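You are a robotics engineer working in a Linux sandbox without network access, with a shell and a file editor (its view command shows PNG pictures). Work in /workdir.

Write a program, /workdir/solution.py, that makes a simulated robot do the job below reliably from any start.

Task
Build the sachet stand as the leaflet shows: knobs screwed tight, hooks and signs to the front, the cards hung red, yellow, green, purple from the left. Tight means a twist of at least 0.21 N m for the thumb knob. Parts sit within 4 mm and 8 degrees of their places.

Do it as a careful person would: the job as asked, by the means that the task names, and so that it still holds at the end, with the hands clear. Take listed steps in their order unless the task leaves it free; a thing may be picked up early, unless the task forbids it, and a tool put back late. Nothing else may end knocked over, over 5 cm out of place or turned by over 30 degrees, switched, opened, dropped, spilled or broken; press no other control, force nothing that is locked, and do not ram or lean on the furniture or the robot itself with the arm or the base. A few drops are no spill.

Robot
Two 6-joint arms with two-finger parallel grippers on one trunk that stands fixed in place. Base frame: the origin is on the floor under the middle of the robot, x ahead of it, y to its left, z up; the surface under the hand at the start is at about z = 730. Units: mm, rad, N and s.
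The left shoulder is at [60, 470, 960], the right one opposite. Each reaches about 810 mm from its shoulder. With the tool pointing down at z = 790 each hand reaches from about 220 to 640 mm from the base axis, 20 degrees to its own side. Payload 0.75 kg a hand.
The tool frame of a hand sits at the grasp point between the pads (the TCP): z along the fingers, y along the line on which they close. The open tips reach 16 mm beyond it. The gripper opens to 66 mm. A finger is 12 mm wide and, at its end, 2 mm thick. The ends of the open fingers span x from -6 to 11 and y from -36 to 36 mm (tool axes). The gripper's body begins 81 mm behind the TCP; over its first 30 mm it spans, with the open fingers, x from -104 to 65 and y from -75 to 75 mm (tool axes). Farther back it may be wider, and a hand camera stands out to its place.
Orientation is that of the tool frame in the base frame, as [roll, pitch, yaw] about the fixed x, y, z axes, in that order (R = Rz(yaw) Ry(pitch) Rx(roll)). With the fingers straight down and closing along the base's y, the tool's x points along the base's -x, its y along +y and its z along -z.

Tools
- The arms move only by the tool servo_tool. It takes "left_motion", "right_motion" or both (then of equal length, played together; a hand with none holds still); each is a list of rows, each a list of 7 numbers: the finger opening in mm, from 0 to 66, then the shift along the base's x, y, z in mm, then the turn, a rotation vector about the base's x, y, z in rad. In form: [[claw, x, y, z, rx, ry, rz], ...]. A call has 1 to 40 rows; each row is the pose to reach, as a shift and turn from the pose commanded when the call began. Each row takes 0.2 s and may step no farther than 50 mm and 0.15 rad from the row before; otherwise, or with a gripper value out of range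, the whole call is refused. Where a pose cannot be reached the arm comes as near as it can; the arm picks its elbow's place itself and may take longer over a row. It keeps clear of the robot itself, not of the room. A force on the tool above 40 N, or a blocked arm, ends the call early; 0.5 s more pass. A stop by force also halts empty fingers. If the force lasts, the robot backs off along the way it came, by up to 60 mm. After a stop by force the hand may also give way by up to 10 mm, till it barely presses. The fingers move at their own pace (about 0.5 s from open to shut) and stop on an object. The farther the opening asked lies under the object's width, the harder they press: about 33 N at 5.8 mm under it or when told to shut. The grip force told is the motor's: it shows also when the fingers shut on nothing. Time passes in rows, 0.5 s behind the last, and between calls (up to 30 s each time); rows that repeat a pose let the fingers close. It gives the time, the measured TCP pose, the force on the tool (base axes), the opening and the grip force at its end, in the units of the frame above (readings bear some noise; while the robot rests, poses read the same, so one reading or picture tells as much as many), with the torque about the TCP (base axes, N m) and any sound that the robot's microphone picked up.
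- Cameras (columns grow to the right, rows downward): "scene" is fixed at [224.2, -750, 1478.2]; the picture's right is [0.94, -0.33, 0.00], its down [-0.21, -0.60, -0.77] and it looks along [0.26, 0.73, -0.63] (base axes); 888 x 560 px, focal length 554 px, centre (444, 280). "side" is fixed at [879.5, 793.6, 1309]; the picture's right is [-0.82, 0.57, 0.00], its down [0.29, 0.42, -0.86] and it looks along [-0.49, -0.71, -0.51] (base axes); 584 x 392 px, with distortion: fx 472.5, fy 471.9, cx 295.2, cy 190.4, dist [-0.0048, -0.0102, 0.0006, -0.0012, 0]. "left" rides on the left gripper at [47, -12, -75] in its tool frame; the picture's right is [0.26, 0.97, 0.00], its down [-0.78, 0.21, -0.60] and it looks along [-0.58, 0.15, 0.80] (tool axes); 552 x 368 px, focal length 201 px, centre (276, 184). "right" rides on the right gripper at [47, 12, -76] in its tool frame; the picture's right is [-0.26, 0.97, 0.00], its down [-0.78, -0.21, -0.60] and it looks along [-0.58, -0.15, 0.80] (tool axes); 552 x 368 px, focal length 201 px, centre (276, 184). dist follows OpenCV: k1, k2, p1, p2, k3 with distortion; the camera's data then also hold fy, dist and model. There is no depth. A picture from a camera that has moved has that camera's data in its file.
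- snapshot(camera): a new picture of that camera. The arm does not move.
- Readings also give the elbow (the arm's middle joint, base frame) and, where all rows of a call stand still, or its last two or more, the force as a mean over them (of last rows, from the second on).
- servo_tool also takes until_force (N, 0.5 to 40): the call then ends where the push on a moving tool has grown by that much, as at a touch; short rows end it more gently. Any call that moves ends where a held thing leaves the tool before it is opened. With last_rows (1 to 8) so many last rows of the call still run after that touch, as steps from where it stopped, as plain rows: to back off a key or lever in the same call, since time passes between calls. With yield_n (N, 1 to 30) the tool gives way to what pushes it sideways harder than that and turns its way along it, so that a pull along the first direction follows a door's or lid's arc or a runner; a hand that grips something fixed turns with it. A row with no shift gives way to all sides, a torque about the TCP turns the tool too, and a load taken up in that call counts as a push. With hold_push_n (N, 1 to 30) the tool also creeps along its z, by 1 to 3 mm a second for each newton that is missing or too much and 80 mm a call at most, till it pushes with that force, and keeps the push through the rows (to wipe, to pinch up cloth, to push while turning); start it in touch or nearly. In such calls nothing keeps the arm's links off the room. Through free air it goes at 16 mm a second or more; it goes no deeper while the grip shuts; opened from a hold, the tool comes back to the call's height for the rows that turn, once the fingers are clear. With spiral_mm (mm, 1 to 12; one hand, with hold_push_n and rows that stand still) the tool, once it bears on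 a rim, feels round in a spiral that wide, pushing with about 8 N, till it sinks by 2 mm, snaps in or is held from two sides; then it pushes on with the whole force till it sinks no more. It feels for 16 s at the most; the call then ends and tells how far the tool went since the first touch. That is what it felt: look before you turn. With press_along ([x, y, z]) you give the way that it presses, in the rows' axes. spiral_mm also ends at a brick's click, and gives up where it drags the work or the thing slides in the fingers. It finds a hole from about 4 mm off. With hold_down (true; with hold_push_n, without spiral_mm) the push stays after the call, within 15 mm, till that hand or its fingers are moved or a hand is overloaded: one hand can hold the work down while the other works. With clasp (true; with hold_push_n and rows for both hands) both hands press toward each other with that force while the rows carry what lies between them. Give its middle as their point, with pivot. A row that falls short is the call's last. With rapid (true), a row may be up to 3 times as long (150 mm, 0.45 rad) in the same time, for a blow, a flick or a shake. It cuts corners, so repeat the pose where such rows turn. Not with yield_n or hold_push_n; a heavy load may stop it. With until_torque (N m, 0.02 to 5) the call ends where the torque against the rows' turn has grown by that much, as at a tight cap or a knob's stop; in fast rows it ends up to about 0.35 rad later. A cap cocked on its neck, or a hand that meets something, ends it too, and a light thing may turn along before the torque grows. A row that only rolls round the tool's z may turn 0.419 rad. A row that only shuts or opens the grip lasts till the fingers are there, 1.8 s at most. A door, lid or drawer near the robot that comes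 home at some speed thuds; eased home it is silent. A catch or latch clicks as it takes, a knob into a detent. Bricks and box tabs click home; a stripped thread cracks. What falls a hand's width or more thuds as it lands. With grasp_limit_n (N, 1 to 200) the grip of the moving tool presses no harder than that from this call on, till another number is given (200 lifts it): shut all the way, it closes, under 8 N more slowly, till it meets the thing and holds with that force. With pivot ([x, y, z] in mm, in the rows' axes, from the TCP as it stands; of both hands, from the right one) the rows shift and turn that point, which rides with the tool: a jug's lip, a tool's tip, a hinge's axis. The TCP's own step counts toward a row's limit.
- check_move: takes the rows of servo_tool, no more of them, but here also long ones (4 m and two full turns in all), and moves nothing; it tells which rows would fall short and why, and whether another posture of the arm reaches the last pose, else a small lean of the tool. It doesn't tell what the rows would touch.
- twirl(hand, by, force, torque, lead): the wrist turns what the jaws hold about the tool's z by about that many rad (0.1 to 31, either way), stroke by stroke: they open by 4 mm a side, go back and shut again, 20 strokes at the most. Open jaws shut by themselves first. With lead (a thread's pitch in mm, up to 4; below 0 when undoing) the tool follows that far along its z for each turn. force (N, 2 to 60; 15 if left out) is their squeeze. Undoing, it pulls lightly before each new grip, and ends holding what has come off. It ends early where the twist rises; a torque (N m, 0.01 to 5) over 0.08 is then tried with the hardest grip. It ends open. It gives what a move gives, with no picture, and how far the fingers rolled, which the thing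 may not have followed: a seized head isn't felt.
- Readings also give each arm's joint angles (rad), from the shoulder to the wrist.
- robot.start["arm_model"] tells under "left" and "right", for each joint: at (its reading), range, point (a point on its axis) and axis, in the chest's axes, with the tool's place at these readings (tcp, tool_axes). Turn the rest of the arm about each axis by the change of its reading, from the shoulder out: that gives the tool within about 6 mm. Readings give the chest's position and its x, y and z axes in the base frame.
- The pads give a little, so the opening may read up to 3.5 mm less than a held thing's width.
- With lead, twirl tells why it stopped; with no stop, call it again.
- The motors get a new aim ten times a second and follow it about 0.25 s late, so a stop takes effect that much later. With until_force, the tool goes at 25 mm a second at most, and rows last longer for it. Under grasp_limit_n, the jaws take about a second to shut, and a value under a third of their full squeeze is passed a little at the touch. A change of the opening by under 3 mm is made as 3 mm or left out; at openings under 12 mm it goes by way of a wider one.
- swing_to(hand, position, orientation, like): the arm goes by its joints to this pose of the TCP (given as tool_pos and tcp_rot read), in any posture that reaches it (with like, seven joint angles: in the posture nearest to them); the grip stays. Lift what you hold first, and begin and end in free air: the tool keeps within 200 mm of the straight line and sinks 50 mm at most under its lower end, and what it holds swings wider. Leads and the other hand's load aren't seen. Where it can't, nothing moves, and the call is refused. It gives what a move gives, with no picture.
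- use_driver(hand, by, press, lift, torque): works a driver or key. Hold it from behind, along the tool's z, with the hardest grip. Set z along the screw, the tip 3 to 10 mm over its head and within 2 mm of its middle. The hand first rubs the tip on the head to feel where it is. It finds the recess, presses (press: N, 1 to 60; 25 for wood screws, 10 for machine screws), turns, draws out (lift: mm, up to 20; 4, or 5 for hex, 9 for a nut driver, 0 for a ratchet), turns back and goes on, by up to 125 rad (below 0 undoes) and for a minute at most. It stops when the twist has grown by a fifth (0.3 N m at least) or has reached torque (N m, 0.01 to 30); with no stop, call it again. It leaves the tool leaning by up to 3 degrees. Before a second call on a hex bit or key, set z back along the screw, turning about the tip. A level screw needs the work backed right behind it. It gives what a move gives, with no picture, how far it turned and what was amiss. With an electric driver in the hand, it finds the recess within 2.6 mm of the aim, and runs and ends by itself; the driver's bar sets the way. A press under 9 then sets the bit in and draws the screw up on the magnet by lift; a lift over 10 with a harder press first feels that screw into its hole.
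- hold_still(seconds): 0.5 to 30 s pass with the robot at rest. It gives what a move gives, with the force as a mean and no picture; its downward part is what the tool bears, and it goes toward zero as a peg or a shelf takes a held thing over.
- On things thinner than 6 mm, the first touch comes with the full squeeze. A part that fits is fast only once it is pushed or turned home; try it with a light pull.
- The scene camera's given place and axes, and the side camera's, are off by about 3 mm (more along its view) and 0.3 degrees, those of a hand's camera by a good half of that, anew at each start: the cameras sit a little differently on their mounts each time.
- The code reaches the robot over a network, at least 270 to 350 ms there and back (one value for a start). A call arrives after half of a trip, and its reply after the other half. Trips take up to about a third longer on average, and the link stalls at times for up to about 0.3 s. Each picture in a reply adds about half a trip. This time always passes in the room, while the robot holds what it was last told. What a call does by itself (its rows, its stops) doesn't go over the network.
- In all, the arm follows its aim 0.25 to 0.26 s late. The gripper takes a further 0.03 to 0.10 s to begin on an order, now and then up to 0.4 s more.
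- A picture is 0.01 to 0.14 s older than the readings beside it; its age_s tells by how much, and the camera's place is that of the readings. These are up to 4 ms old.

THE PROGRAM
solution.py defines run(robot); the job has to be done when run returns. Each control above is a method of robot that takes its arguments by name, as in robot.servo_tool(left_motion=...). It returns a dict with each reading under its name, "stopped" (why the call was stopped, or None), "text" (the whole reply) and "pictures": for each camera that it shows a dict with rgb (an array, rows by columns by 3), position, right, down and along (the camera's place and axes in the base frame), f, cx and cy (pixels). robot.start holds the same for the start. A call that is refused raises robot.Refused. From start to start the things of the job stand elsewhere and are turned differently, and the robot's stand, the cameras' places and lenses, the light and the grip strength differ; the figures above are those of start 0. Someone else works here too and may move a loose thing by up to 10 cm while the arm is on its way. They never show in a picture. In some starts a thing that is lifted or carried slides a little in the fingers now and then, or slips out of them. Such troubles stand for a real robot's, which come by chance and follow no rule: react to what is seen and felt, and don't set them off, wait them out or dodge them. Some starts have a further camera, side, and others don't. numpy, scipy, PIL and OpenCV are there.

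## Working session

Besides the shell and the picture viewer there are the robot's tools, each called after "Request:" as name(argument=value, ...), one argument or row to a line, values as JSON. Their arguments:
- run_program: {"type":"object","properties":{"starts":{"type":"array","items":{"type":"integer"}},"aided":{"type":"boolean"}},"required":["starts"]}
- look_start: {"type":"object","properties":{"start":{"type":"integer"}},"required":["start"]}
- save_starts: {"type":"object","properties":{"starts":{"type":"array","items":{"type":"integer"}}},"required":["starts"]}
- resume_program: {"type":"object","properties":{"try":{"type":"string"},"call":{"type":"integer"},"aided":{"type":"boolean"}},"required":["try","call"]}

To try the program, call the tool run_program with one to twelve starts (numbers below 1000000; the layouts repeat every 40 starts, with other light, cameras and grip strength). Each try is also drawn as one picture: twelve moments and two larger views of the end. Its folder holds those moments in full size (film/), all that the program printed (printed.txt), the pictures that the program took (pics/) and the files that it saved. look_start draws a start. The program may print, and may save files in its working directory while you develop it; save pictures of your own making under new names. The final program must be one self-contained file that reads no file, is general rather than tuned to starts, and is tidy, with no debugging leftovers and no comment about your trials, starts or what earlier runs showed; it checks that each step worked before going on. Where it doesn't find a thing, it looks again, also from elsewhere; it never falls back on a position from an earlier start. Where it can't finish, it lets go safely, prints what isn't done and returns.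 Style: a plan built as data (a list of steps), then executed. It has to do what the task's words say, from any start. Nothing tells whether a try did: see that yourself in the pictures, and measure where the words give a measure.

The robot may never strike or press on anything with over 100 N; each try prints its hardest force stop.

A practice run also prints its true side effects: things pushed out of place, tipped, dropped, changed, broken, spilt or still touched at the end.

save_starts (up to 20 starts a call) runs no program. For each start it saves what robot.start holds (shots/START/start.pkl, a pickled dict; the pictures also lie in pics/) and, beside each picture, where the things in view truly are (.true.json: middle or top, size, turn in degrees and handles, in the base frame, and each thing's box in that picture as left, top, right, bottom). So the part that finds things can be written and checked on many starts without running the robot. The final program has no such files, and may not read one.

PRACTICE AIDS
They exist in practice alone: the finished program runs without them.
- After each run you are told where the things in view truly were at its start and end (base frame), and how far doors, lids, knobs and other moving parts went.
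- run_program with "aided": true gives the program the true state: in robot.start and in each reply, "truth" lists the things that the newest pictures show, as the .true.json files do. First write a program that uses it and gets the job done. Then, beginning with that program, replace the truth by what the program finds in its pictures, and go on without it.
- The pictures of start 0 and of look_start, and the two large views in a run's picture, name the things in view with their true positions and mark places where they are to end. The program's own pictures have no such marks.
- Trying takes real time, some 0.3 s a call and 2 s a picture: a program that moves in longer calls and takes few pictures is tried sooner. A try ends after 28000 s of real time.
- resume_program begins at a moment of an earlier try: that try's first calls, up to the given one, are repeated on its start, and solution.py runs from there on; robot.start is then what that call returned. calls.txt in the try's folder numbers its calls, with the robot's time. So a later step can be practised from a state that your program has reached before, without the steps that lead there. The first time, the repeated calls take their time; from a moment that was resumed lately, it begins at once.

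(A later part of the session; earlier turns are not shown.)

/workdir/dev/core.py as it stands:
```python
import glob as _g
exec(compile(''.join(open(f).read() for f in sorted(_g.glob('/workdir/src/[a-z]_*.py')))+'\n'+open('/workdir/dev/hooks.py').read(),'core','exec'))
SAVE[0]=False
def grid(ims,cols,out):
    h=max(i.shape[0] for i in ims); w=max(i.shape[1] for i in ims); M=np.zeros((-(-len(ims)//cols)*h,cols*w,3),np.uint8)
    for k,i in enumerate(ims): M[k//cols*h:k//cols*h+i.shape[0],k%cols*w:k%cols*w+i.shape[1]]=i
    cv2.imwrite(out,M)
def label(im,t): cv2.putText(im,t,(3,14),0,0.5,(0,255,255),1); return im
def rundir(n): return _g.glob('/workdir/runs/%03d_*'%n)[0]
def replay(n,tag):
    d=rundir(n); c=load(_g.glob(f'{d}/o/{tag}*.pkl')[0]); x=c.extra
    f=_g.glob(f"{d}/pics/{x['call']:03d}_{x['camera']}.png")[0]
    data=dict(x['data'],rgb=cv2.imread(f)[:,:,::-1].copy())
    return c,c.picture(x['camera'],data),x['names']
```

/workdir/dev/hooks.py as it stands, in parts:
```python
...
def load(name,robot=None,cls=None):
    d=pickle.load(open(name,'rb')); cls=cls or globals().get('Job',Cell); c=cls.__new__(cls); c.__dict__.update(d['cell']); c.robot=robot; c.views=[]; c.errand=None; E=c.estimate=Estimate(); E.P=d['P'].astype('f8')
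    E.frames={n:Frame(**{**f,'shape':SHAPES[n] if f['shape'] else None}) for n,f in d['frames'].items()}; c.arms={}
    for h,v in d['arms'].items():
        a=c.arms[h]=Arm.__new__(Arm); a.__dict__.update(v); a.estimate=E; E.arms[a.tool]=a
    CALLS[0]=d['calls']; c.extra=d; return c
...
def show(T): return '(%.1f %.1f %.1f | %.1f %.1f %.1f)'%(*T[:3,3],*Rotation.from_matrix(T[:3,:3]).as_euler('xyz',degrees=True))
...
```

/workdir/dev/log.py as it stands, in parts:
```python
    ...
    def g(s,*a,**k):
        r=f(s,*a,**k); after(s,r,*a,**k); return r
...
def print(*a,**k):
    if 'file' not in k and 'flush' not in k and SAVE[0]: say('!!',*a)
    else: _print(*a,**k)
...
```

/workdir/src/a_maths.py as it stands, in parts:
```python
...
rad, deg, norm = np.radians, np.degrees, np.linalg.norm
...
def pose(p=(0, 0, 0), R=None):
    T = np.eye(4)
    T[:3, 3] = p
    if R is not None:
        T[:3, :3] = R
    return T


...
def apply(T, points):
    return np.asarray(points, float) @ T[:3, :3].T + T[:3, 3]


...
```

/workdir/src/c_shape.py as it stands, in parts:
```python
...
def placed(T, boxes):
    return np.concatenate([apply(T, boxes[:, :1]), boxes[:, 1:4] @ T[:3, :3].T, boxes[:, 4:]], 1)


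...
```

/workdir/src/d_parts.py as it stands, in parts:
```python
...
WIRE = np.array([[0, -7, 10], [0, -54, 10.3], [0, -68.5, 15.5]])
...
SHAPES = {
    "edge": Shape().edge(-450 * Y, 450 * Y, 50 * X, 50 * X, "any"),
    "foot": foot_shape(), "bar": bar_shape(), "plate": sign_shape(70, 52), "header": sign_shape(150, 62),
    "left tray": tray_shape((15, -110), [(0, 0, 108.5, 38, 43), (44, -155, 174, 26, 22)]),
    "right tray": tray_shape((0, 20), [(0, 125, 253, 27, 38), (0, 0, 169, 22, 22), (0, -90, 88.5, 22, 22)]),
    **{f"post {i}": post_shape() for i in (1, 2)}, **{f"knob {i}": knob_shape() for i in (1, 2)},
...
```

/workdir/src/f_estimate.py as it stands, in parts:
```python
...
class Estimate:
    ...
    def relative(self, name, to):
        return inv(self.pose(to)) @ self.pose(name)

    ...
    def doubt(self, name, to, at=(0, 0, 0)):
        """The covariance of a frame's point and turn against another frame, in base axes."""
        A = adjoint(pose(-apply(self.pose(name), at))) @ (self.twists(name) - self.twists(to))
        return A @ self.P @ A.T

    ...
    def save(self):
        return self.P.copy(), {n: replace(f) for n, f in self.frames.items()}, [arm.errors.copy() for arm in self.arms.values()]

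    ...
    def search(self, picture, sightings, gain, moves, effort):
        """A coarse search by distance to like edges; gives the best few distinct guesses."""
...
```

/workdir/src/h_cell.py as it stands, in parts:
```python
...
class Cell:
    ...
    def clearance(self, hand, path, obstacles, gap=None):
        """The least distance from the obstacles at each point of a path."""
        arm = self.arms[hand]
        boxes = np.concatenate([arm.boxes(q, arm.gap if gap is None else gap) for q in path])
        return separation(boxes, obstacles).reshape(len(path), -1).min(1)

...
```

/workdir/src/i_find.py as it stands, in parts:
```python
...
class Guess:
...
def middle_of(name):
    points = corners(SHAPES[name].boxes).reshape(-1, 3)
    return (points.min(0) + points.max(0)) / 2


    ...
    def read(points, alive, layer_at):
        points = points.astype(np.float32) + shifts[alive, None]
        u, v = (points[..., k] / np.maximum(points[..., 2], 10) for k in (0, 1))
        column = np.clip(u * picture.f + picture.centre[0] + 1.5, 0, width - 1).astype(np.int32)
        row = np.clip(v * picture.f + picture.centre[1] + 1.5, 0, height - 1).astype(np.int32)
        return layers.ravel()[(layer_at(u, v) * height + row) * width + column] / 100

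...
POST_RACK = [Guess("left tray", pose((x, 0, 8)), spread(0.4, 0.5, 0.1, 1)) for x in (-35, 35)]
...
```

```bash
cd /workdir; ./G 41 10 0 2000 190 | sed -n '/== 18/,$p' | head -40; cat runs/041_start10/printed.txt | head -5; ls runs/041_start10/*.pkl | tail -2
```

```text
[715 1597] == 18 hang the green card
[721 1623]   verify green card 2.0 moved 0.9 -0.1 0.1 est [ 539. -325.  813.] y-92 t0 truth d[-1.  -0.6 -0.4] y-92 t0
[725 1630] took green card (540.1 -309.7 888.8 | 179.9 -0.1 -91.7) gap 1.6 sq 23 F [-6. -3.  0.]
[728 1636] lifted (539.4 -309.8 944.0 | 179.8 -0.2 -91.7) gap 1.6 sq 23 F [-10.  -4.  -5.]
[732 1661]   witness far 161 tilt 73 toward -1 vs own 68 closing 163
[742 1674] hung [-0.1 -0.6 -0.3 | 0.6 -1.0 -0.0] sd 0.9 0.7 0.8 Fz -4
[746 1678]   verify green card -5.0 moved -0.2 -0.2 -0.0 est [300. -81. 895.] y-91 t0 truth d[  -1.4  -99.4 -135.6] y178 t90
[746 1678] !! hang the green card: the green card is not where it was
[770 1762] !! hang the green card: the green card is not to be seen
[777 1776]   verify green card -0.8 moved 0.2 -0.4 -0.1 est [297. -82. 896.] y-91 t2 truth d[   1.6  -98.  -137.1] y178 t90
[781 1783] !! hang the green card: the green card is not between the fingers
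[805 1850] !! hang the green card: the green card is not to be seen
[812 1862]   verify green card -2.4 moved 0.4 -1.4 0.0 est [298. -82. 896.] y-89 t3 truth d[   1.5  -97.8 -136.6] y178 t90
[812 1862] !! hang the green card: the green card is not where it was
[834 1921] !! hang the green card: the green card is not to be seen
[841 1931]   verify green card -1.4 moved -1.3 0.6 0.2 est [296. -80. 896.] y-89 t3 truth d[   2.6 -100.5 -137. ] y178 t90
[841 1931] !! hang the green card: the green card is not where it was
[863 2000] !! hang the green card: the green card is not to be seen
failed at 18 hang the green card
runs/041_start10/s16.pkl
runs/041_start10/s17.pkl
```

```bash
cd /workdir; python3 - <<'E'
from PIL import Image
import glob
fs=[sorted(glob.glob('runs/041_start36/film/*.png'))[-1],sorted(glob.glob('runs/041_start3/film/*.png'))[-1],sorted(glob.glob('runs/041_start10/film/*.png'))[-1],sorted(glob.glob('runs/041_start22/film/*.png'))[-1]]
W=Image.new('RGB',(640*2,400*2))
for i,f in enumerate(fs): W.paste(Image.open(f).convert('RGB').resize((640,400)),(640*(i%2),400*(i//2)))
W.save('v/a.png')
E
```

```text
(no output)
```

View /workdir/v/a.png

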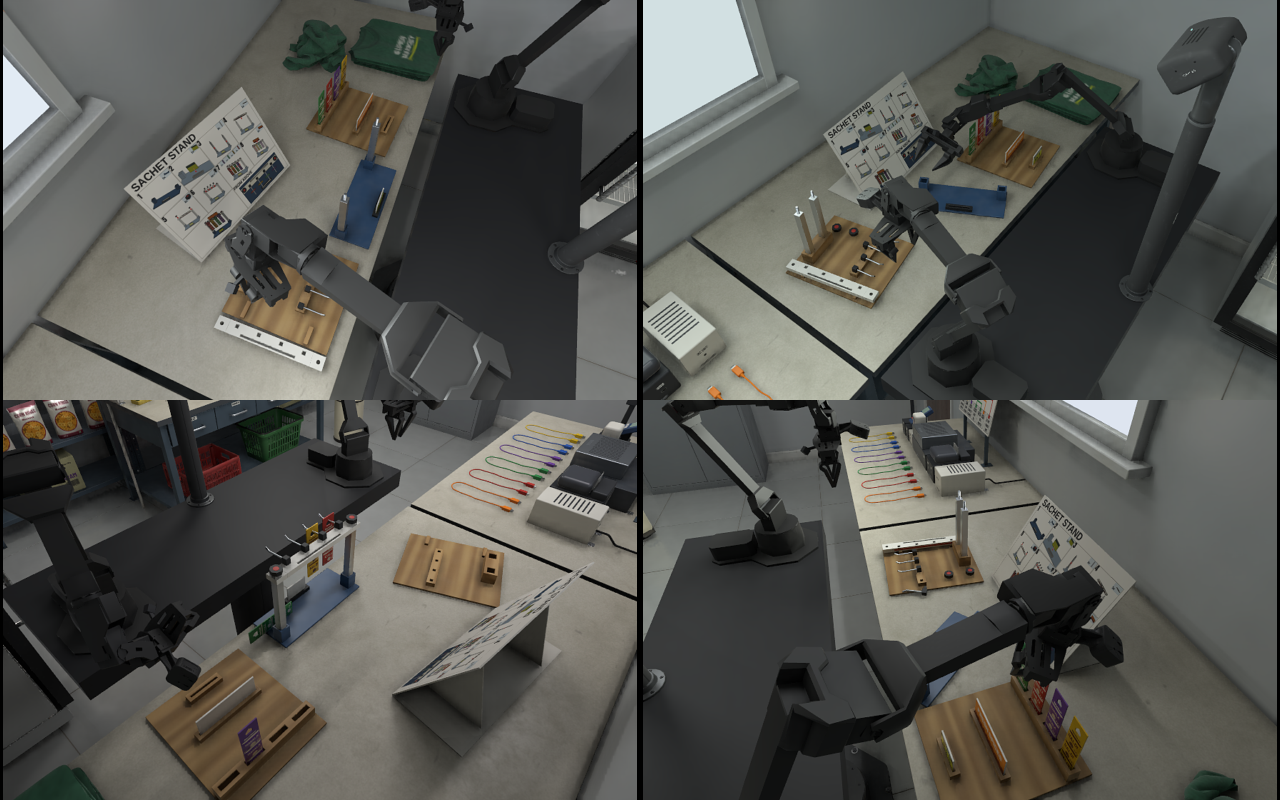

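```bash
cd /workdir; awk '{c=$1; gsub(/\[/,"",c); if (c+0>=728 && c+0<=746) print}' runs/041_start10/log.txt | cut -c1-220; ls runs/041_start10/o | grep -E "^07(3[2-9]|4[0-6]).*jpg" | tr '\n' ' '
```

```text
[728 1636] lifted (539.4 -309.8 944.0 | 179.8 -0.2 -91.7) gap 1.6 sq 23 F [-10.  -4.  -5.]
[732 1661]   witness far 161 tilt 73 toward -1 vs own 68 closing 163
[734 1661]   look left z3.2 h2:71/7 foot:93/146 red:79/35 yellow:93/77 p1:66/9 p2:98/102 h1:82/50 k2:62/57 bar:86/120 (0.2s)
[734 1661]   look right z4.0 h2:77/145 foot:86/127 plate:62/8 yellow:46/34 h1:78/52 bar:84/442 (0.1s)
[734 1661]   look left z1.3 green:98/94 (0.0s)
[734 1661]   look right z0.6 green:69/76 (0.0s)
[734 1661]   held green card in tool 16.5 0.1 76.3 | y-91 t1 truth d[-0.1  0.8  0.1] y-91 t1 | ref  d[-0.8  0.1 -0.3] y-91 t0
[737 1665]   look left z2.0 h2:75/10 foot:92/148 red:75/33 yellow:91/84 p1:90/10 p2:99/102 h1:77/48 h3:37/9 k2:68/56 bar:89/119 (0.1s)
[737 1665]   look right z2.2 h2:77/145 foot:90/198 plate:11/9 yellow:31/18 h1:58/72 bar:80/440 (0.2s)
[737 1665]   look left z1.0 green:97/102 (0.0s)
[737 1665]   look right z1.3 green:68/73 (0.0s)
[737 1665]   held green card in tool 16.0 0.1 76.9 | y-91 t0 truth d[-0.4  0.6  0.1] y-91 t0 | ref  d[-1.2 -0.  -0.2] y-91 t0
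[740 1669]   look left z2.5 h2:55/9 foot:91/151 red:35/32 yellow:93/88 p1:100/10 p2:88/102 h1:80/47 h3:44/9 k2:46/56 bar:83/138 (0.1s)
[740 1669]   look right z4.4 h2:28/145 foot:69/174 plate:90/40 h1:96/31 bar:64/392 (0.4s)
[740 1669]   look left z0.8 green:97/103 (0.0s)
[740 1669]   look right z0.9 green:61/72 (0.0s)
[740 1669]   held green card in tool 16.0 0.1 76.6 | y-91 t0 truth d[0.3 0.4 0.4] y-91 t0 | ref  d[ 1.  -0.4 -0.2] y-91 t1
[742 1674] hung [-0.1 -0.6 -0.3 | 0.6 -1.0 -0.0] sd 0.9 0.7 0.8 Fz -4
[746 1678]   look right z2.5 green:16/59 foot:83/166 plate:88/30 red:74/33 yellow:62/63 p1:96/31 h1:90/33 h2:66/106 h3:54/24 h4:45/47 k1:58/47 bar:79/410 (0.5s)
[746 1678]   look left z1.8 green:22/129 foot:82/149 red:62/32 yellow:93/89 p1:90/10 p2:95/101 h1:75/45 h2:84/24 h3:71/8 k2:57/57 bar:77/139 (0.2s)
[746 1678]   verify green card -5.0 moved -0.2 -0.2 -0.0 est [300. -81. 895.] y-91 t0 truth d[  -1.4  -99.4 -135.6] y178 t90
[746 1678] !! hang the green card: the green card is not where it was
0733_left.jpg 0733_leftx.jpg 0734_right.jpg 0734_rightx.jpg 0736_left.jpg 0736_leftx.jpg 0737_right.jpg 0737_rightx.jpg 0739_left.jpg 0739_leftx.jpg 0740_right.jpg 0740_rightx.jpg 0745_right.jpg 0746_left.jpg 
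```

```bash
cd /workdir; python3 - <<'E'
exec(open('/workdir/dev/core.py').read())
grid([label(cv2.imread(f'runs/041_start10/o/{n}.jpg'),n) for n in ('0736_left','0737_right','0739_left','0740_right')],2,'v/a.png')
E
```

```text
(no output)
```

View /workdir/v/a.png

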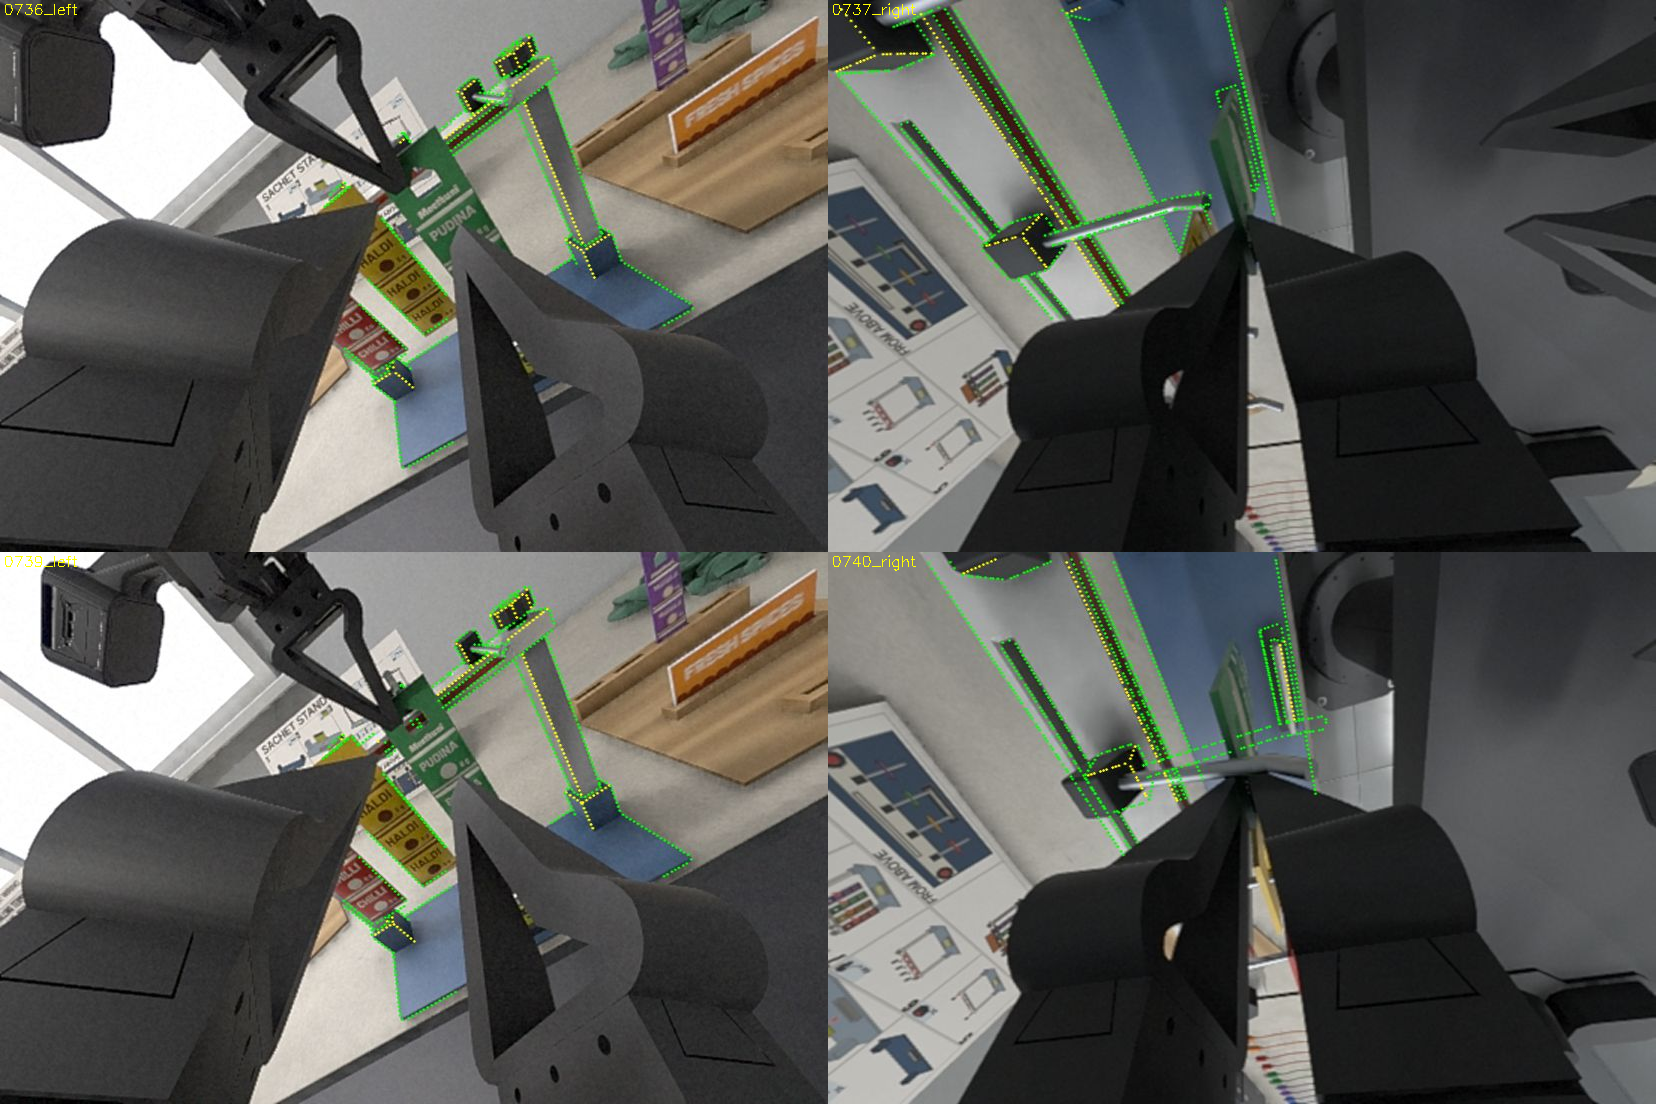

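```bash
cd /workdir; cat dev/hooks.py | head -80; python3 - <<'E'
exec(open('/workdir/dev/core.py').read())
np.set_printoptions(suppress=True,precision=1)
for t in ('0734_rightx','0737_rightx','0740_rightx'):
    c=load(f'runs/041_start10/o/{t}.pkl') if _g.glob(f'runs/041_start10/o/{t}.pkl') else load(f'runs/041_start10/o/{t[:-1]}.pkl')
    h=c.fitted['hook',2]
    print(t,h,'rel bar',show(c.estimate.relative(h,'bar')),'tip in card',apply(c.estimate.relative(h,'green card'),WIRE[2]),'sd',np.sqrt(np.diag(c.estimate.doubt(h,'green card',WIRE[2])))[:3],'mid',apply(c.pose(h),middle_of(h)))
    print([ (x['centre'],x['yaw'],x['tilt'],x['size']) for x in TRUTH.get('display hook',[])])
print(c.shunned, show(c.estimate.relative('right tool','green card')))
E
```

```text
# ======== dev hooks
import pickle,time,os,json,sys
np.set_printoptions(precision=2,suppress=True,linewidth=200)
CALLS=[0]; T0=time.time(); LOG=[]; CLOCK=[0]; TRUTH={}; SAVE=[True]
class Spy:
    def __init__(s,r): s._r=r; s.start=r.start; s.Refused=r.Refused; s._truth(r.start)
    def _truth(s,r):
        t2={}
        for t in r.get('truth') or []: t2.setdefault(t['name'],[]).append(t)
        TRUTH.update(t2)
    def __getattr__(s,n):
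        def f(**k):
            CALLS[0]+=1; r=getattr(s._r,n)(**k); CLOCK[0]=r.get('clock',CLOCK[0]); s._truth(r)
            odd=[l for l in r['text'].split('\n') if not l.startswith(('left_','right_','left joints','right joints','clock','chest','taken','picture','truth','stops so far')) and l.strip()]
            if n!='snapshot' and (r['stopped'] or odd): say('  <%s> %s'%(n,(r['stopped'] or ' / '.join(odd)).replace('; the commanded pose is now the measured one','').replace('stopped in row','row')[:200]),*[o[-42:] for o in odd if 'first touch' in o])
            return r
        return f
def say(*a): print('[%d %.0f]'%(CALLS[0],CLOCK[0]),*a,flush=True,**({'file':open('log.txt','a')} if SAVE[0] else {}))
def short(n): return n.replace(' card','').replace('left tray','LT').replace('right tray','RT').replace('hook ','h').replace('post ','p').replace('knob ','k')
def overlay(E,pic,names,step=None,k=2,gain=1.3):
    im=np.clip(255*(pic.rgb[:,:,::-1]/255.)**(1/gain),0,255).astype('uint8'); im=cv2.resize(im,None,fx=k,fy=k,interpolation=cv2.INTER_CUBIC)
    eye=inv(E.pose(pic.name,step))
    for n in names:
        s=E.sighting(pic,n,step)
        for (u,v),o in zip(pic.project(apply(eye@E.pose(n,step),s.points)),s.outline):
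            cv2.circle(im,(int(round(((u+.5)*k-.5)*16)),int(round(((v+.5)*k-.5)*16))),int(8*min(k,1.6)),(0,255,0) if o else (0,255,255),-1,cv2.LINE_AA,4)
    return im
def dump(cell,name,**extra):
    robot,cell.robot=cell.robot,None
    shapes={n:f.shape for n,f in cell.estimate.frames.items()}
    for f in cell.estimate.frames.values(): f.shape=bool(f.shape)
    frames=cell.estimate.frames; cell.estimate.frames={n:dict(f.__dict__) for n,f in frames.items()}
    d=dict(cell={k:v for k,v in cell.__dict__.items() if k not in('arms','estimate','views','errand')},P=cell.estimate.P.astype('f4' if 'data' in extra else 'f8'),frames=cell.estimate.frames,arms={h:{k:v for k,v in a.__dict__.items() if k!='estimate'} for h,a in cell.arms.items()},calls=CALLS[0],**extra)
    pickle.dump(d,open(name,'wb'))
    cell.estimate.frames=frames; cell.robot=robot
    for n,f in frames.items(): f.shape=shapes[n]
def load(name,robot=None,cls=None):
    d=pickle.load(open(name,'rb')); cls=cls or globals().get('Job',Cell); c=cls.__new__(cls); c.__dict__.update(d['cell']); c.robot=robot; c.views=[]; c.errand=None; E=c.estimate=Estimate(); E.P=d['P'].astype('f8')
    E.frames={n:Frame(**{**f,'shape':SHAPES[n] if f['shape'] else None}) for n,f in d['frames'].items()}; c.arms={}
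    for h,v in d['arms'].items():
        a=c.arms[h]=Arm.__new__(Arm); a.__dict__.update(v); a.estimate=E; E.arms[a.tool]=a
    CALLS[0]=d['calls']; c.extra=d; return c
_look,_picture=Cell.look,Cell.picture
def picture_(s,camera,data):
    p=_picture(s,camera,data); p.data={k:v for k,v in data.items()}; p.call=CALLS[0]; return p
def look_(s,camera,names,picture=None,**k):
    picture=picture or s.snap(camera); t=time.process_time(); tag='%04d_%s'%(picture.call,camera)
    if SAVE[0]:
        os.makedirs('o',exist_ok=True)
        while os.path.exists(f'o/{tag}.pkl'): tag+='x'
        dump(s,f'o/{tag}.pkl',data={k:v for k,v in picture.data.items() if k!='rgb'},names=list(names),camera=camera,call=picture.call)
    fit=_look(s,camera,names,picture,**k)
    say('  look',camera,'z%.1f'%fit.surprise,' '.join('%s:%d/%d'%(short(n),100*fit.support[n],fit.counts[n]) for n in fit.counts if fit.counts[n]>4),'(%.1fs)'%(time.process_time()-t))
    if SAVE[0]: cv2.imwrite(f'o/{tag}.jpg',overlay(s.estimate,picture,names,k=1.5),[1,80])
    return fit
Cell.look,Cell.picture=look_,picture_
def show(T): return '(%.1f %.1f %.1f | %.1f %.1f %.1f)'%(*T[:3,3],*Rotation.from_matrix(T[:3,:3]).as_euler('xyz',degrees=True))
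def from_truth(cell):
    E=cell.estimate; T=TRUTH; put=lambda n,p,b,s: E.put(n,p,b,s,SHAPES[n])
    fl=lambda t,z=TABLE: flat(*t['centre'][:2],z,rad(t['yaw']))
    put('foot',None,fl(T['sachet stand foot'][0]),spread(1,.05,.1,.6))
    P=T['square post']; L=flat(*np.mean([p['centre'][:2] for p in P],0),TABLE,rad(P[0]['yaw']))
    put('left tray',None,L,spread(1,.05,.1,.6)); put('right tray',None,fl(T['spice header'][0]),spread(1,.05,.1,.6))
    for i,x in ((1,-35),(2,35)): put(f'post {i}','left tray',pose((x,0,8)),spread(.4,.5,.1,1))
    for i in range(4): put(f'hook {i+1}','left tray',pose((-30+48*i,-155,22),Rx(rad(3))),spread(.4,1.5,.4,2))
    for i,t in enumerate(T['thumb knob']): put(f'knob {i+1}','left tray',inv(L)@fl(t,TABLE+8),spread(1,.1,.1,2))
    t=T['cross bar'][0]; put('bar','left tray',inv(L)@fl(t,t['centre'][2]-7),spread(1,.5,.5,.6))
    put('plate','right tray',pose((0,-90,8)),spread(.4,1,.1,.5)); put('header','right tray',pose((0,0,8)),spread(.4,1,.1,.3))
    for c,x in (('green',-96),('red',-32),('purple',32),('yellow',96)): put(c+' card','right tray',pose((x,125,8)),spread(.5,1,.1,1))
0734_rightx hook 2 rel bar (31.5 -5.4 14.9 | 8.6 -0.8 -1.0) tip in card [ -0.7  26.6 133.5] sd [0.3 0.4 0.4] mid [305.5 -81.3 951. ]
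[]
0737_rightx hook 2 rel bar (31.5 -5.4 14.9 | 8.6 -0.8 -1.0) tip in card [ -0.3   9.5 131.3] sd [0.2 0.3 0.3] mid [305.9 -81.1 951. ]
[]
0740_rightx hook 2 rel bar (31.5 -5.4 14.9 | 8.6 -0.8 -1.0) tip in card [ -0.3 -28.9 132.6] sd [0.2 0.3 0.3] mid [306.6 -80.8 951. ]
[]
[('green card', 'right', 4)] (-16.1 0.0 151.6 | -180.0 -0.1 -0.2)
```

```bash
cd /workdir; grep -a "seated hook" runs/041_start{10,1,20,25,17}/log.txt | cut -d' ' -f3- | cut -c1-120; python3 - <<'E'
exec(open('/workdir/dev/core.py').read())
for st in (10,1,20,25,17):
  for t in ('s15','s17'):
    c=load(f'runs/041_start{st}/{t}.pkl')
    print(st,t,*[show(c.estimate.relative(c.fitted['hook',i],'bar')@pose()) for i in range(4)])
E
```

```text
seated hook 1 -0.4 -0.4 0.8 est [303.  43. 953.] y-90 t3 truth d[0.8 0.  0.1] y-91 t4
seated hook 1 0.2 0.2 0.3 est [ 303. -145.  954.] y-89 t2 truth d[1.2 1.4 0.2] y-90 t2
seated hook 2 -0.5 -0.2 0.6 est [305.  44. 957.] y-91 t2 truth d[ 0.6 -1.4 -1.7] y-91 t0
seated hook 2 1.0 3.7 2.0 est [305. -82. 951.] y-92 t10 truth d[-0.4  0.3  4.4] y-90 t1
seated hook 3 -0.1 0.0 0.2 est [304. -18. 954.] y-93 t2 truth d[ 0.8 -1.   0. ] y-91 t3
seated hook 4 -0.4 -0.3 0.4 est [304.  43. 954.] y-91 t1 truth d[ 1.2 -0.2  0. ] y-91 t3
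seated hook 4 0.6 -0.4 0.3 est [313. -29. 954.] y-93 t2 truth d[-0.5 -4.2 -0.4] y-92 t4
seated hook 4 0.2 -0.6 0.3 est [311. -93. 955.] y-92 t1 truth d[ 0.2 -1.8 -0.8] y-91 t4
seated hook 3 -0.1 0.8 0.2 est [314. -30. 953.] y-90 t3 truth d[-1.3 -2.8  0.7] y-91 t3
seated hook 2 0.2 -0.3 -0.1 est [316.  31. 955.] y-91 t1 truth d[ 0.4 -1.5 -0.5] y-91 t1
seated hook 1 0.2 -0.2 0.4 est [317.  93. 954.] y-91 t2 truth d[-1.2 -1.5 -0.3] y-92 t4
seated hook 3 -0.1 -0.4 0.3 est [309.  53. 954.] y-86 t2 truth d[1.7 0.  0.3] y-86 t4
seated hook 3 0.2 0.2 0.2 est [318. -71. 954.] y-86 t3 truth d[1.7 0.1 0.5] y-86 t4
seated hook 2 0.5 -1.8 4.0 est [313.  -9. 958.] y-85 t2 truth d[ 2.9 -0.5 -4.2] y-86 t3
seated hook 4 -0.4 -0.6 0.7 est [309.  53. 955.] y-86 t1 truth d[ 2.8  0.  -0.8] y-87 t3
seated hook 1 0.1 -0.3 0.4 est [306. 115. 954.] y-86 t2 truth d[ 2.1  0.4 -0.4] y-87 t3
seated hook 1 0.1 0.5 0.4 est [307. -57. 953.] y-92 t3 truth d[ 4.4 -0.5  1. ] y-93 t4
seated hook 1 -0.1 -0.1 0.4 est [ 303. -119.  955.] y-92 t0 truth d[ 6.5  0.1 -0.3] y-93 t1
seated hook 2 -0.4 -0.1 0.4 est [306. -56. 954.] y-92 t2 truth d[ 5.2 -1.1 -0. ] y-93 t4
seated hook 4 -0.2 -0.0 0.3 est [308.   5. 954.] y-93 t2 truth d[ 6.2 -0.8  0. ] y-93 t3
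seated hook 3 -0.2 -0.0 0.6 est [311.  67. 955.] y-93 t0 truth d[ 6.  -0.5 -1.2] y-93 t2
seated hook 1 0.1 0.2 0.0 est [309. -39. 954.] y-94 t2 truth d[ 2.4 -2.4 -0. ] y-92 t2
seated hook 1 0.3 -0.6 0.3 est [ 305. -102.  954.] y-93 t1 truth d[ 4.4 -0.8 -0.2] y-92 t4
seated hook 2 0.0 0.7 0.2 est [308. -39. 953.] y-93 t4 truth d[ 2.9 -1.9  1.1] y-91 t3
seated hook 3 -0.2 -0.6 0.2 est [310.  21. 954.] y-92 t2 truth d[ 3.3 -0.4  0.1] y-92 t4
seated hook 4 0.0 -0.6 0.2 est [311.  82. 954.] y-91 t1 truth d[ 4.   0.6 -0.4] y-92 t4
10 s15 (-93.2 -7.5 14.4 | 1.1 1.0 -0.1) (-30.6 -7.4 14.7 | 1.4 -0.4 -2.1) (31.5 -5.4 14.9 | 8.6 -0.6 -0.9) (93.9 -7.3 14.8 | 2.5 -1.7 1.2)
10 s17 (-93.3 -7.5 14.5 | 1.4 0.6 0.5) (-30.8 -7.4 14.6 | 1.4 0.2 -1.8) (31.5 -5.4 14.9 | 8.6 -0.8 -0.9) (93.9 -7.3 14.7 | 2.6 -1.7 1.1)
1 s15 (-92.7 -7.6 14.3 | 1.8 0.6 0.2) (-30.4 -7.0 14.1 | -0.5 0.2 0.5) (31.3 -7.2 14.3 | 2.8 -1.3 0.8) (93.7 -7.9 14.5 | 0.6 -1.1 -0.2)
1 s17 (-92.7 -7.5 14.2 | 2.3 0.3 0.2) (-30.4 -7.0 14.0 | -0.1 -0.2 0.4) (31.4 -7.1 14.3 | 3.1 -1.5 0.7) (93.7 -7.8 14.4 | 1.1 -1.1 -0.3)
20 s15 (-93.1 -7.5 14.3 | 0.9 -0.8 0.3) (-30.9 -7.6 15.0 | 2.0 -1.2 -0.4) (30.8 -8.6 17.5 | 0.6 -0.7 1.2) (93.5 -7.4 14.6 | 3.2 -1.2 0.2)
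20 s17 (-93.1 -7.4 14.4 | 2.1 0.2 0.2) (-31.0 -7.5 14.9 | 2.2 -1.0 -0.2) (30.8 -8.5 17.3 | 0.7 -0.8 1.0) (93.5 -7.4 14.6 | 3.1 -1.1 0.3)
25 s15 (-93.0 -7.1 14.6 | -0.0 0.6 0.3) (-30.8 -7.3 14.4 | 1.9 -1.1 0.1) (31.3 -7.5 14.3 | 2.4 -1.8 0.5) (93.2 -7.4 14.4 | 0.4 -1.7 0.7)
25 s17 (-93.1 -7.3 14.4 | 0.8 0.0 0.8) (-30.8 -7.3 14.4 | 2.2 -0.9 0.2) (31.3 -7.4 14.3 | 2.7 -1.9 0.4) (93.3 -7.4 14.4 | 0.4 -1.7 0.7)
17 s15 (-93.1 -7.9 14.1 | 1.0 -1.0 1.0) (-31.1 -7.6 14.2 | 2.3 -1.2 0.3) (31.5 -7.3 14.3 | 3.3 -2.6 -0.9) (93.6 -7.9 14.6 | 1.3 -1.0 -1.4)
17 s17 (-93.0 -7.8 14.2 | 1.7 -0.2 0.8) (-30.9 -7.5 14.3 | 2.6 -1.3 0.4) (31.5 -7.2 14.3 | 3.8 -2.6 -0.9) (93.5 -7.9 14.6 | 1.6 -0.9 -1.5)
```

```bash
cd /workdir; grep -a -l "left the tool" runs/*/log.txt runs/*/printed.txt 2>/dev/null | tr '\n' ' '; echo; python3 - <<'E'
import re,glob,numpy as np
for d in sorted(glob.glob('/workdir/runs/041_*')):
    cur=None; out=[]
    for l in open(d+'/log.txt',errors='ignore'):
        m=re.search(r'took (.*?) \(',l)
        if m: cur=[m.group(1),[]]; out.append(cur)
        m=re.search(r'held .* in tool ([-\d.]+) ([-\d.]+) ([-\d.]+) \|.*?t(\d+) truth d.*? t(\d+) \|',l)
        if m and cur: cur[1].append(list(map(float,m.groups())))
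    s=''
    for n,v in out:
        if v: v=np.array(v); s+=' %s(%.0f,%.0f)t%d'%(n.replace(' card','').replace(' ',''),v[0,0],v[0,2],v[0,4])
    print(d[-7:],s)
E
sed -n 175,200p runs/041_start36/calls.txt | cut -c1-150
```

```text
runs/011_start17/log.txt runs/033_start17/log.txt runs/041_start13/log.txt runs/041_start20/log.txt runs/041_start22/log.txt runs/041_start36/log.txt runs/041_start7/log.txt runs/011_start17/printed.txt runs/033_start17/printed.txt 
_start1  plate(2,22)t3 post1(15,-3)t3 post2(15,-3)t3 bar(-1,12)t2 knob2(3,13)t2 knob2(-4,5)t0 knob1(0,11)t2 hook4(-28,-7)t3 hook4(-28,16)t1 hook3(-27,-6)t2 hook2(-29,-7)t2 hook1(33,14)t3 red(-27,73)t1 yellow(-33,72)t6 green(-10,76)t0 purple(-11,76)t0 header(-4,29)t2
start10  plate(2,21)t3 post2(15,-4)t4 post1(12,-3)t3 bar(30,17)t3 knob2(1,11)t1 knob2(0,11)t0 knob1(0,9)t1 hook1(-28,18)t2 hook1(-28,-8)t2 hook2(-28,17)t2 hook2(-30,-5)t2 hook3(-28,1)t3 hook4(-29,17)t2 red(-34,66)t1 yellow(14,76)t1 green(16,76)t1
start13 
start17  plate(-1,22)t3 post1(12,-1)t3 post2(14,-3)t3 bar(2,10)t3 knob1(2,10)t1 knob1(-0,9)t4 knob2(1,11)t1 hook1(-28,-8)t2 hook1(-30,15)t3 hook2(-26,-9)t3 hook3(-29,16)t3 hook4(34,15)t2 red(-9,74)t0 yellow(-32,64)t1 green(-23,71)t1 purple(16,74)t1 header(-4,25)t1
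start20  plate(2,20)t2 post2(-9,9)t4 post1(13,-1)t3 bar(2,14)t4 knob2(6,9)t1 knob1(1,12)t1 hook3(-29,17)t3 hook3(-30,-7)t2 hook2(-28,-9)t3 hook4(-29,17)t2 hook1(34,17)t3 red(-25,71)t0 yellow(-36,67)t1 green(-37,66)t0 purple(-10,76)t0 header(-8,23)t2
start22 
start25  plate(3,20)t3 post1(14,-3)t3 post2(15,-3)t3 bar(0,8)t3 knob1(2,10)t0 knob1(-0,10)t3 knob2(1,11)t0 hook1(-29,-7)t3 hook1(-29,17)t4 hook2(-29,-7)t2 hook4(-30,9)t3 hook3(-28,14)t3 red(-10,79)t0 yellow(15,75)t1 green(14,78)t1 purple(-12,77)t1 header(-4,26)t2
_start3 
start36  plate(3,21)t3 post2(12,-5)t3 post1(14,-2)t3
_start7  plate(3,26)t2
175 383.8 s servo_tool
176 384.1 s snapshot
177 384.7 s snapshot
178 385.4 s snapshot
179 387.1 s servo_tool
180 388.1 s servo_tool
181 388.4 s snapshot
182 389.1 s snapshot
183 389.7 s snapshot
184 391.4 s servo_tool
185 392.4 s servo_tool
186 392.7 s snapshot
187 393.4 s snapshot
188 394.0 s snapshot
189 395.7 s servo_tool
190 396.8 s servo_tool
191 397.1 s snapshot
192 397.7 s snapshot
193 398.4 s snapshot
194 400.1 s servo_tool
195 401.1 s servo_tool
196 401.4 s snapshot
197 402.1 s snapshot
198 402.7 s snapshot
199 404.4 s servo_tool
200 405.4 s servo_tool
```

```bash
cd /workdir; grep -a -B2 -A3 "left the tool" runs/033_start17/log.txt | grep -av "  look" | cut -c1-170 | head -12; python3 - <<'E'
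from PIL import Image
import glob
fs=sorted(glob.glob('/workdir/runs/041_start36/pics/1[4-6]*_*.png')); print([f[-14:] for f in fs])
E
grep -a "  way bar" runs/041_start36/log.txt | head -3; python3 - <<'E'
exec(open('/workdir/dev/core.py').read())
import glob
f=sorted(glob.glob('/workdir/runs/041_start36/o/017*.pkl'))[-1]; c=load(f); print(f, show(c.pose('bar')), show(c.pose('left tray')), c.fixed[:,0]-c.fixed[:,4], c.fixed[:,0]+c.fixed[:,4])
E
```

```text
[666 1506]  knob 2 off [ 1.4 -0.6  0.2] [ -1.5  -1.  166.5] sd [0.1 0.2 0.5] [0.3 0.4 0.7]
[667 1509] shut q6 126.5 gap 27.6 sq 6.4 twist 0.033 F [ 6. -7.  5.] [345.0, 136.0, 960.0] 103.0
[668 1513]   <servo_tool> row 9 (left hand): the held thing left the tool
['s/142_left.png', '/143_right.png', '/144_scene.png', 's/149_left.png', 's/151_left.png', 's/160_left.png', '/162_right.png', 's/163_left.png', '/168_right.png', 's/169_left.png']
[153 323]   way bar 16.6 [('left', 10, 34, 'foot', 0)]
[173 378]   way bar inf []
[178 384]   way bar inf []
/workdir/runs/041_start36/o/0177_side.pkl (436.0 450.7 728.6 | -1.5 -0.2 0.8) (547.4 310.6 729.9 | 0.1 0.0 -90.5) [[  150.   -1500.     670.  ]
 [  664.95  -319.31   730.  ]
 [  794.95 -1500.     730.  ]
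 [  248.48 -1500.     730.  ]
 [  248.48   685.12   730.  ]] [[1200.   1500.    730.  ]
 [1200.    240.69 1020.  ]
 [1200.   1500.   1500.  ]
 [1200.   -583.93  930.  ]
 [1200.   1500.   1100.  ]]
```

```bash
cd /workdir; ls runs/041_start3/film; python3 - <<'E'
from PIL import Image
import glob
fs=sorted(glob.glob('runs/041_start3/film/*.png'))
fs=[fs[i] for i in (0,1,2,3,5,8)]
W=Image.new('RGB',(420*3,280*2))
for i,f in enumerate(fs): W.paste(Image.open(f).convert('RGB').crop((60,80,480,360)),(420*(i%3),280*(i//3)))
W.save('v/a.png')
E
grep -a "" runs/041_start3/log.txt | sed -n 1,32p | cut -c1-160 | grep -v "decide"
```

```text
00_0s.png
01_14s.png
02_34s.png
03_54s.png
04_87s.png
05_128s.png
06_176s.png
07_204s.png
08_247s.png
09_294s.png
10_314s.png
11_365s.png
[0 0] == 0 find the trays and the foot
[2 0]   look scene z0.0  (0.0s)
[3 0]   look side z0.0  (0.0s)
[10 17]   look view 0 z0.7 RT:79/339 foot:97/124 (0.1s)
[13 24]   look view 1 z0.8 LT:70/259 foot:94/136 (0.1s)
[16 33]   look view 2 z2.7 RT:85/213 LT:100/23 foot:96/264 (0.1s)
[16 33] == 1 find the parts on the right tray
[19 40]   look view 3 z0.7 RT:80/323 foot:76/76 (0.1s)
[19 40] == 2 find the parts on the left tray
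[23 48]   look view 0 z1.3 LT:71/312 foot:98/119 (0.1s)
[25 53]   look view 1 z1.9 LT:13/353 (0.2s)
[27 61]   look view 2 z0.7 LT:15/209 foot:97/192 (0.2s)
[29 70]   look view 3 z2.0 RT:95/21 LT:9/235 foot:89/182 red:86/8 yellow:72/22 purple:86/16 (0.3s)
[33 87]   look view 0 z2.2 LT:11/65 foot:91/297 (0.1s)
[36 98]   look view 1 z1.4 RT:85/68 LT:16/185 foot:94/79 red:42/35 green:63/40 purple:55/34 (0.3s)
```

View /workdir/v/a.png

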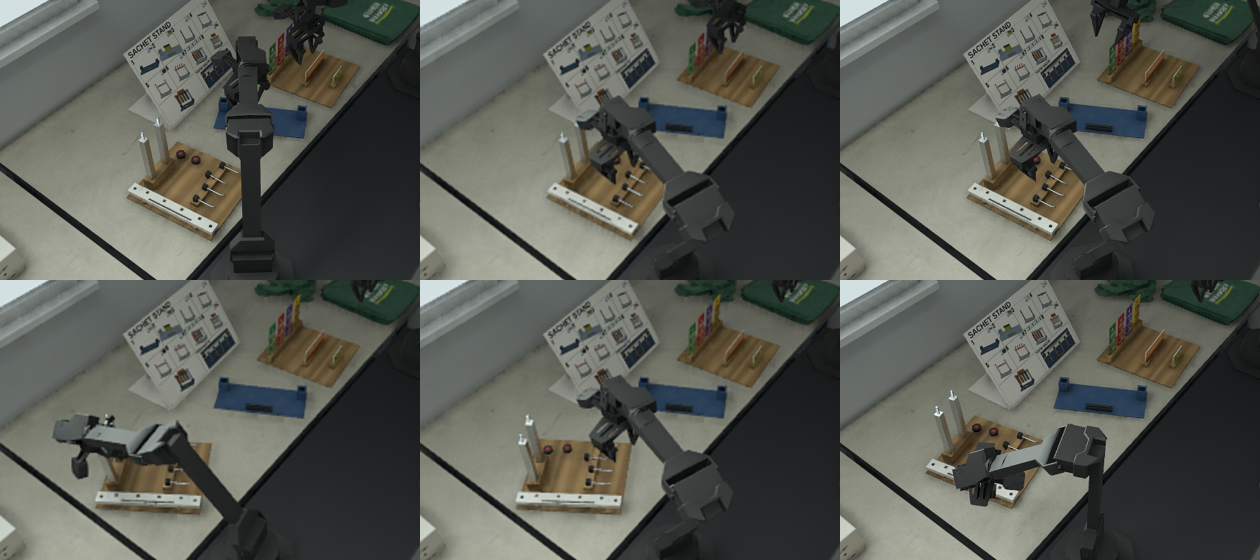

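```bash
cd /workdir; python3 - <<'E'
exec(open('/workdir/dev/core.py').read())
import glob
for st in (3,10,1,20,25,17,22,13,36,7):
    fs=[f for f in sorted(glob.glob(f'runs/041_start{st}/o/00[0-3]*_view*.pkl'))]
    cs=[load(f) for f in fs]; out=[]
    L=load(f'runs/041_start{st}/s00.pkl').pose('left tray')
    posts=np.concatenate([placed(L@g.base,SHAPES['post 1'].boxes) for g in POST_RACK])
    for a,b in list(zip(cs,cs[1:]))[:6]:
        out.append('%.0f'%b.clearance('left',np.linspace(a.arms['left'].q,b.arms['left'].q,40),posts).min())
    print(st,[f.split('/')[-1][:4] for f in fs[1:7]],out)
E
```

```text
3 ['0013', '0016', '0019', '0023', '0025', '0027'] ['40', '40', '40', '40', '-8', '5']
10 ['0013', '0016', '0019', '0023', '0025', '0031'] ['40', '40', '40', '40', '-2', '5']
1 ['0013', '0015', '0019', '0023', '0025'] ['40', '40', '40', '40', '40']
20 ['0013', '0015', '0019', '0023', '0025'] ['40', '40', '40', '40', '40']
25 ['0013', '0015', '0019', '0021', '0025', '0027'] ['40', '40', '40', '40', '40', '40']
17 ['0013', '0015', '0019', '0021', '0025', '0027'] ['40', '40', '40', '40', '40', '35']
22 ['0013', '0015', '0019', '0023', '0025'] ['40', '40', '40', '40', '40']
13 ['0013', '0015', '0019', '0023', '0025', '0027'] ['40', '40', '40', '40', '-1', '-13']
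36 ['0013', '0015', '0019', '0023', '0025', '0027'] ['40', '40', '40', '40', '4', '-13']
7 ['0013', '0015', '0019', '0023', '0025'] ['40', '40', '40', '40', '40']
```

```bash
cd /workdir
python3 - <<'E'
import re,glob
for d in sorted(glob.glob('/workdir/runs/041_*')):
    L=[l for l in open(d+'/log.txt',errors='ignore')]; out=[]
    for i,l in enumerate(L):
        if '] hung ' in l:
            prev=[x for x in L[i-9:i] if '  look' in x][-4:-2]
            out.append(' '.join((re.search(r'z[\d.]+ (h\d:\d+/\d+)?',x).group(1) or '-')[3:] for x in prev))
    if out: print(d[-7:],' | '.join(out))
E
cat runs/041_start7/pics/013_right.json | head -c 600
```

```text
_start1 69/33 87/110 |  58/12 | 93/16 74/123 |  71/43
start10 40/5 57/33 |  65/142 | 55/9 28/145
start17 52/15 82/120 | 33/6 68/36 | 71/25 71/102 | 33/6 83/151
start20 84/21 91/133 | 20/5 86/31 |  80/29 |  71/46
start25 79/15 73/113 |  77/148 | 40/5 72/144 | 80/5 74/48
{"position": [503.5, -305.9, 1154.3], "right": [0.7035, -0.7104, -0.0196], "down": [-0.6621, -0.6652, 0.3453], "along": [-0.2583, -0.2299, -0.9383], "f": 200.8, "cx": 276.0, "cy": 184.0, "age_s": 0.023}
```

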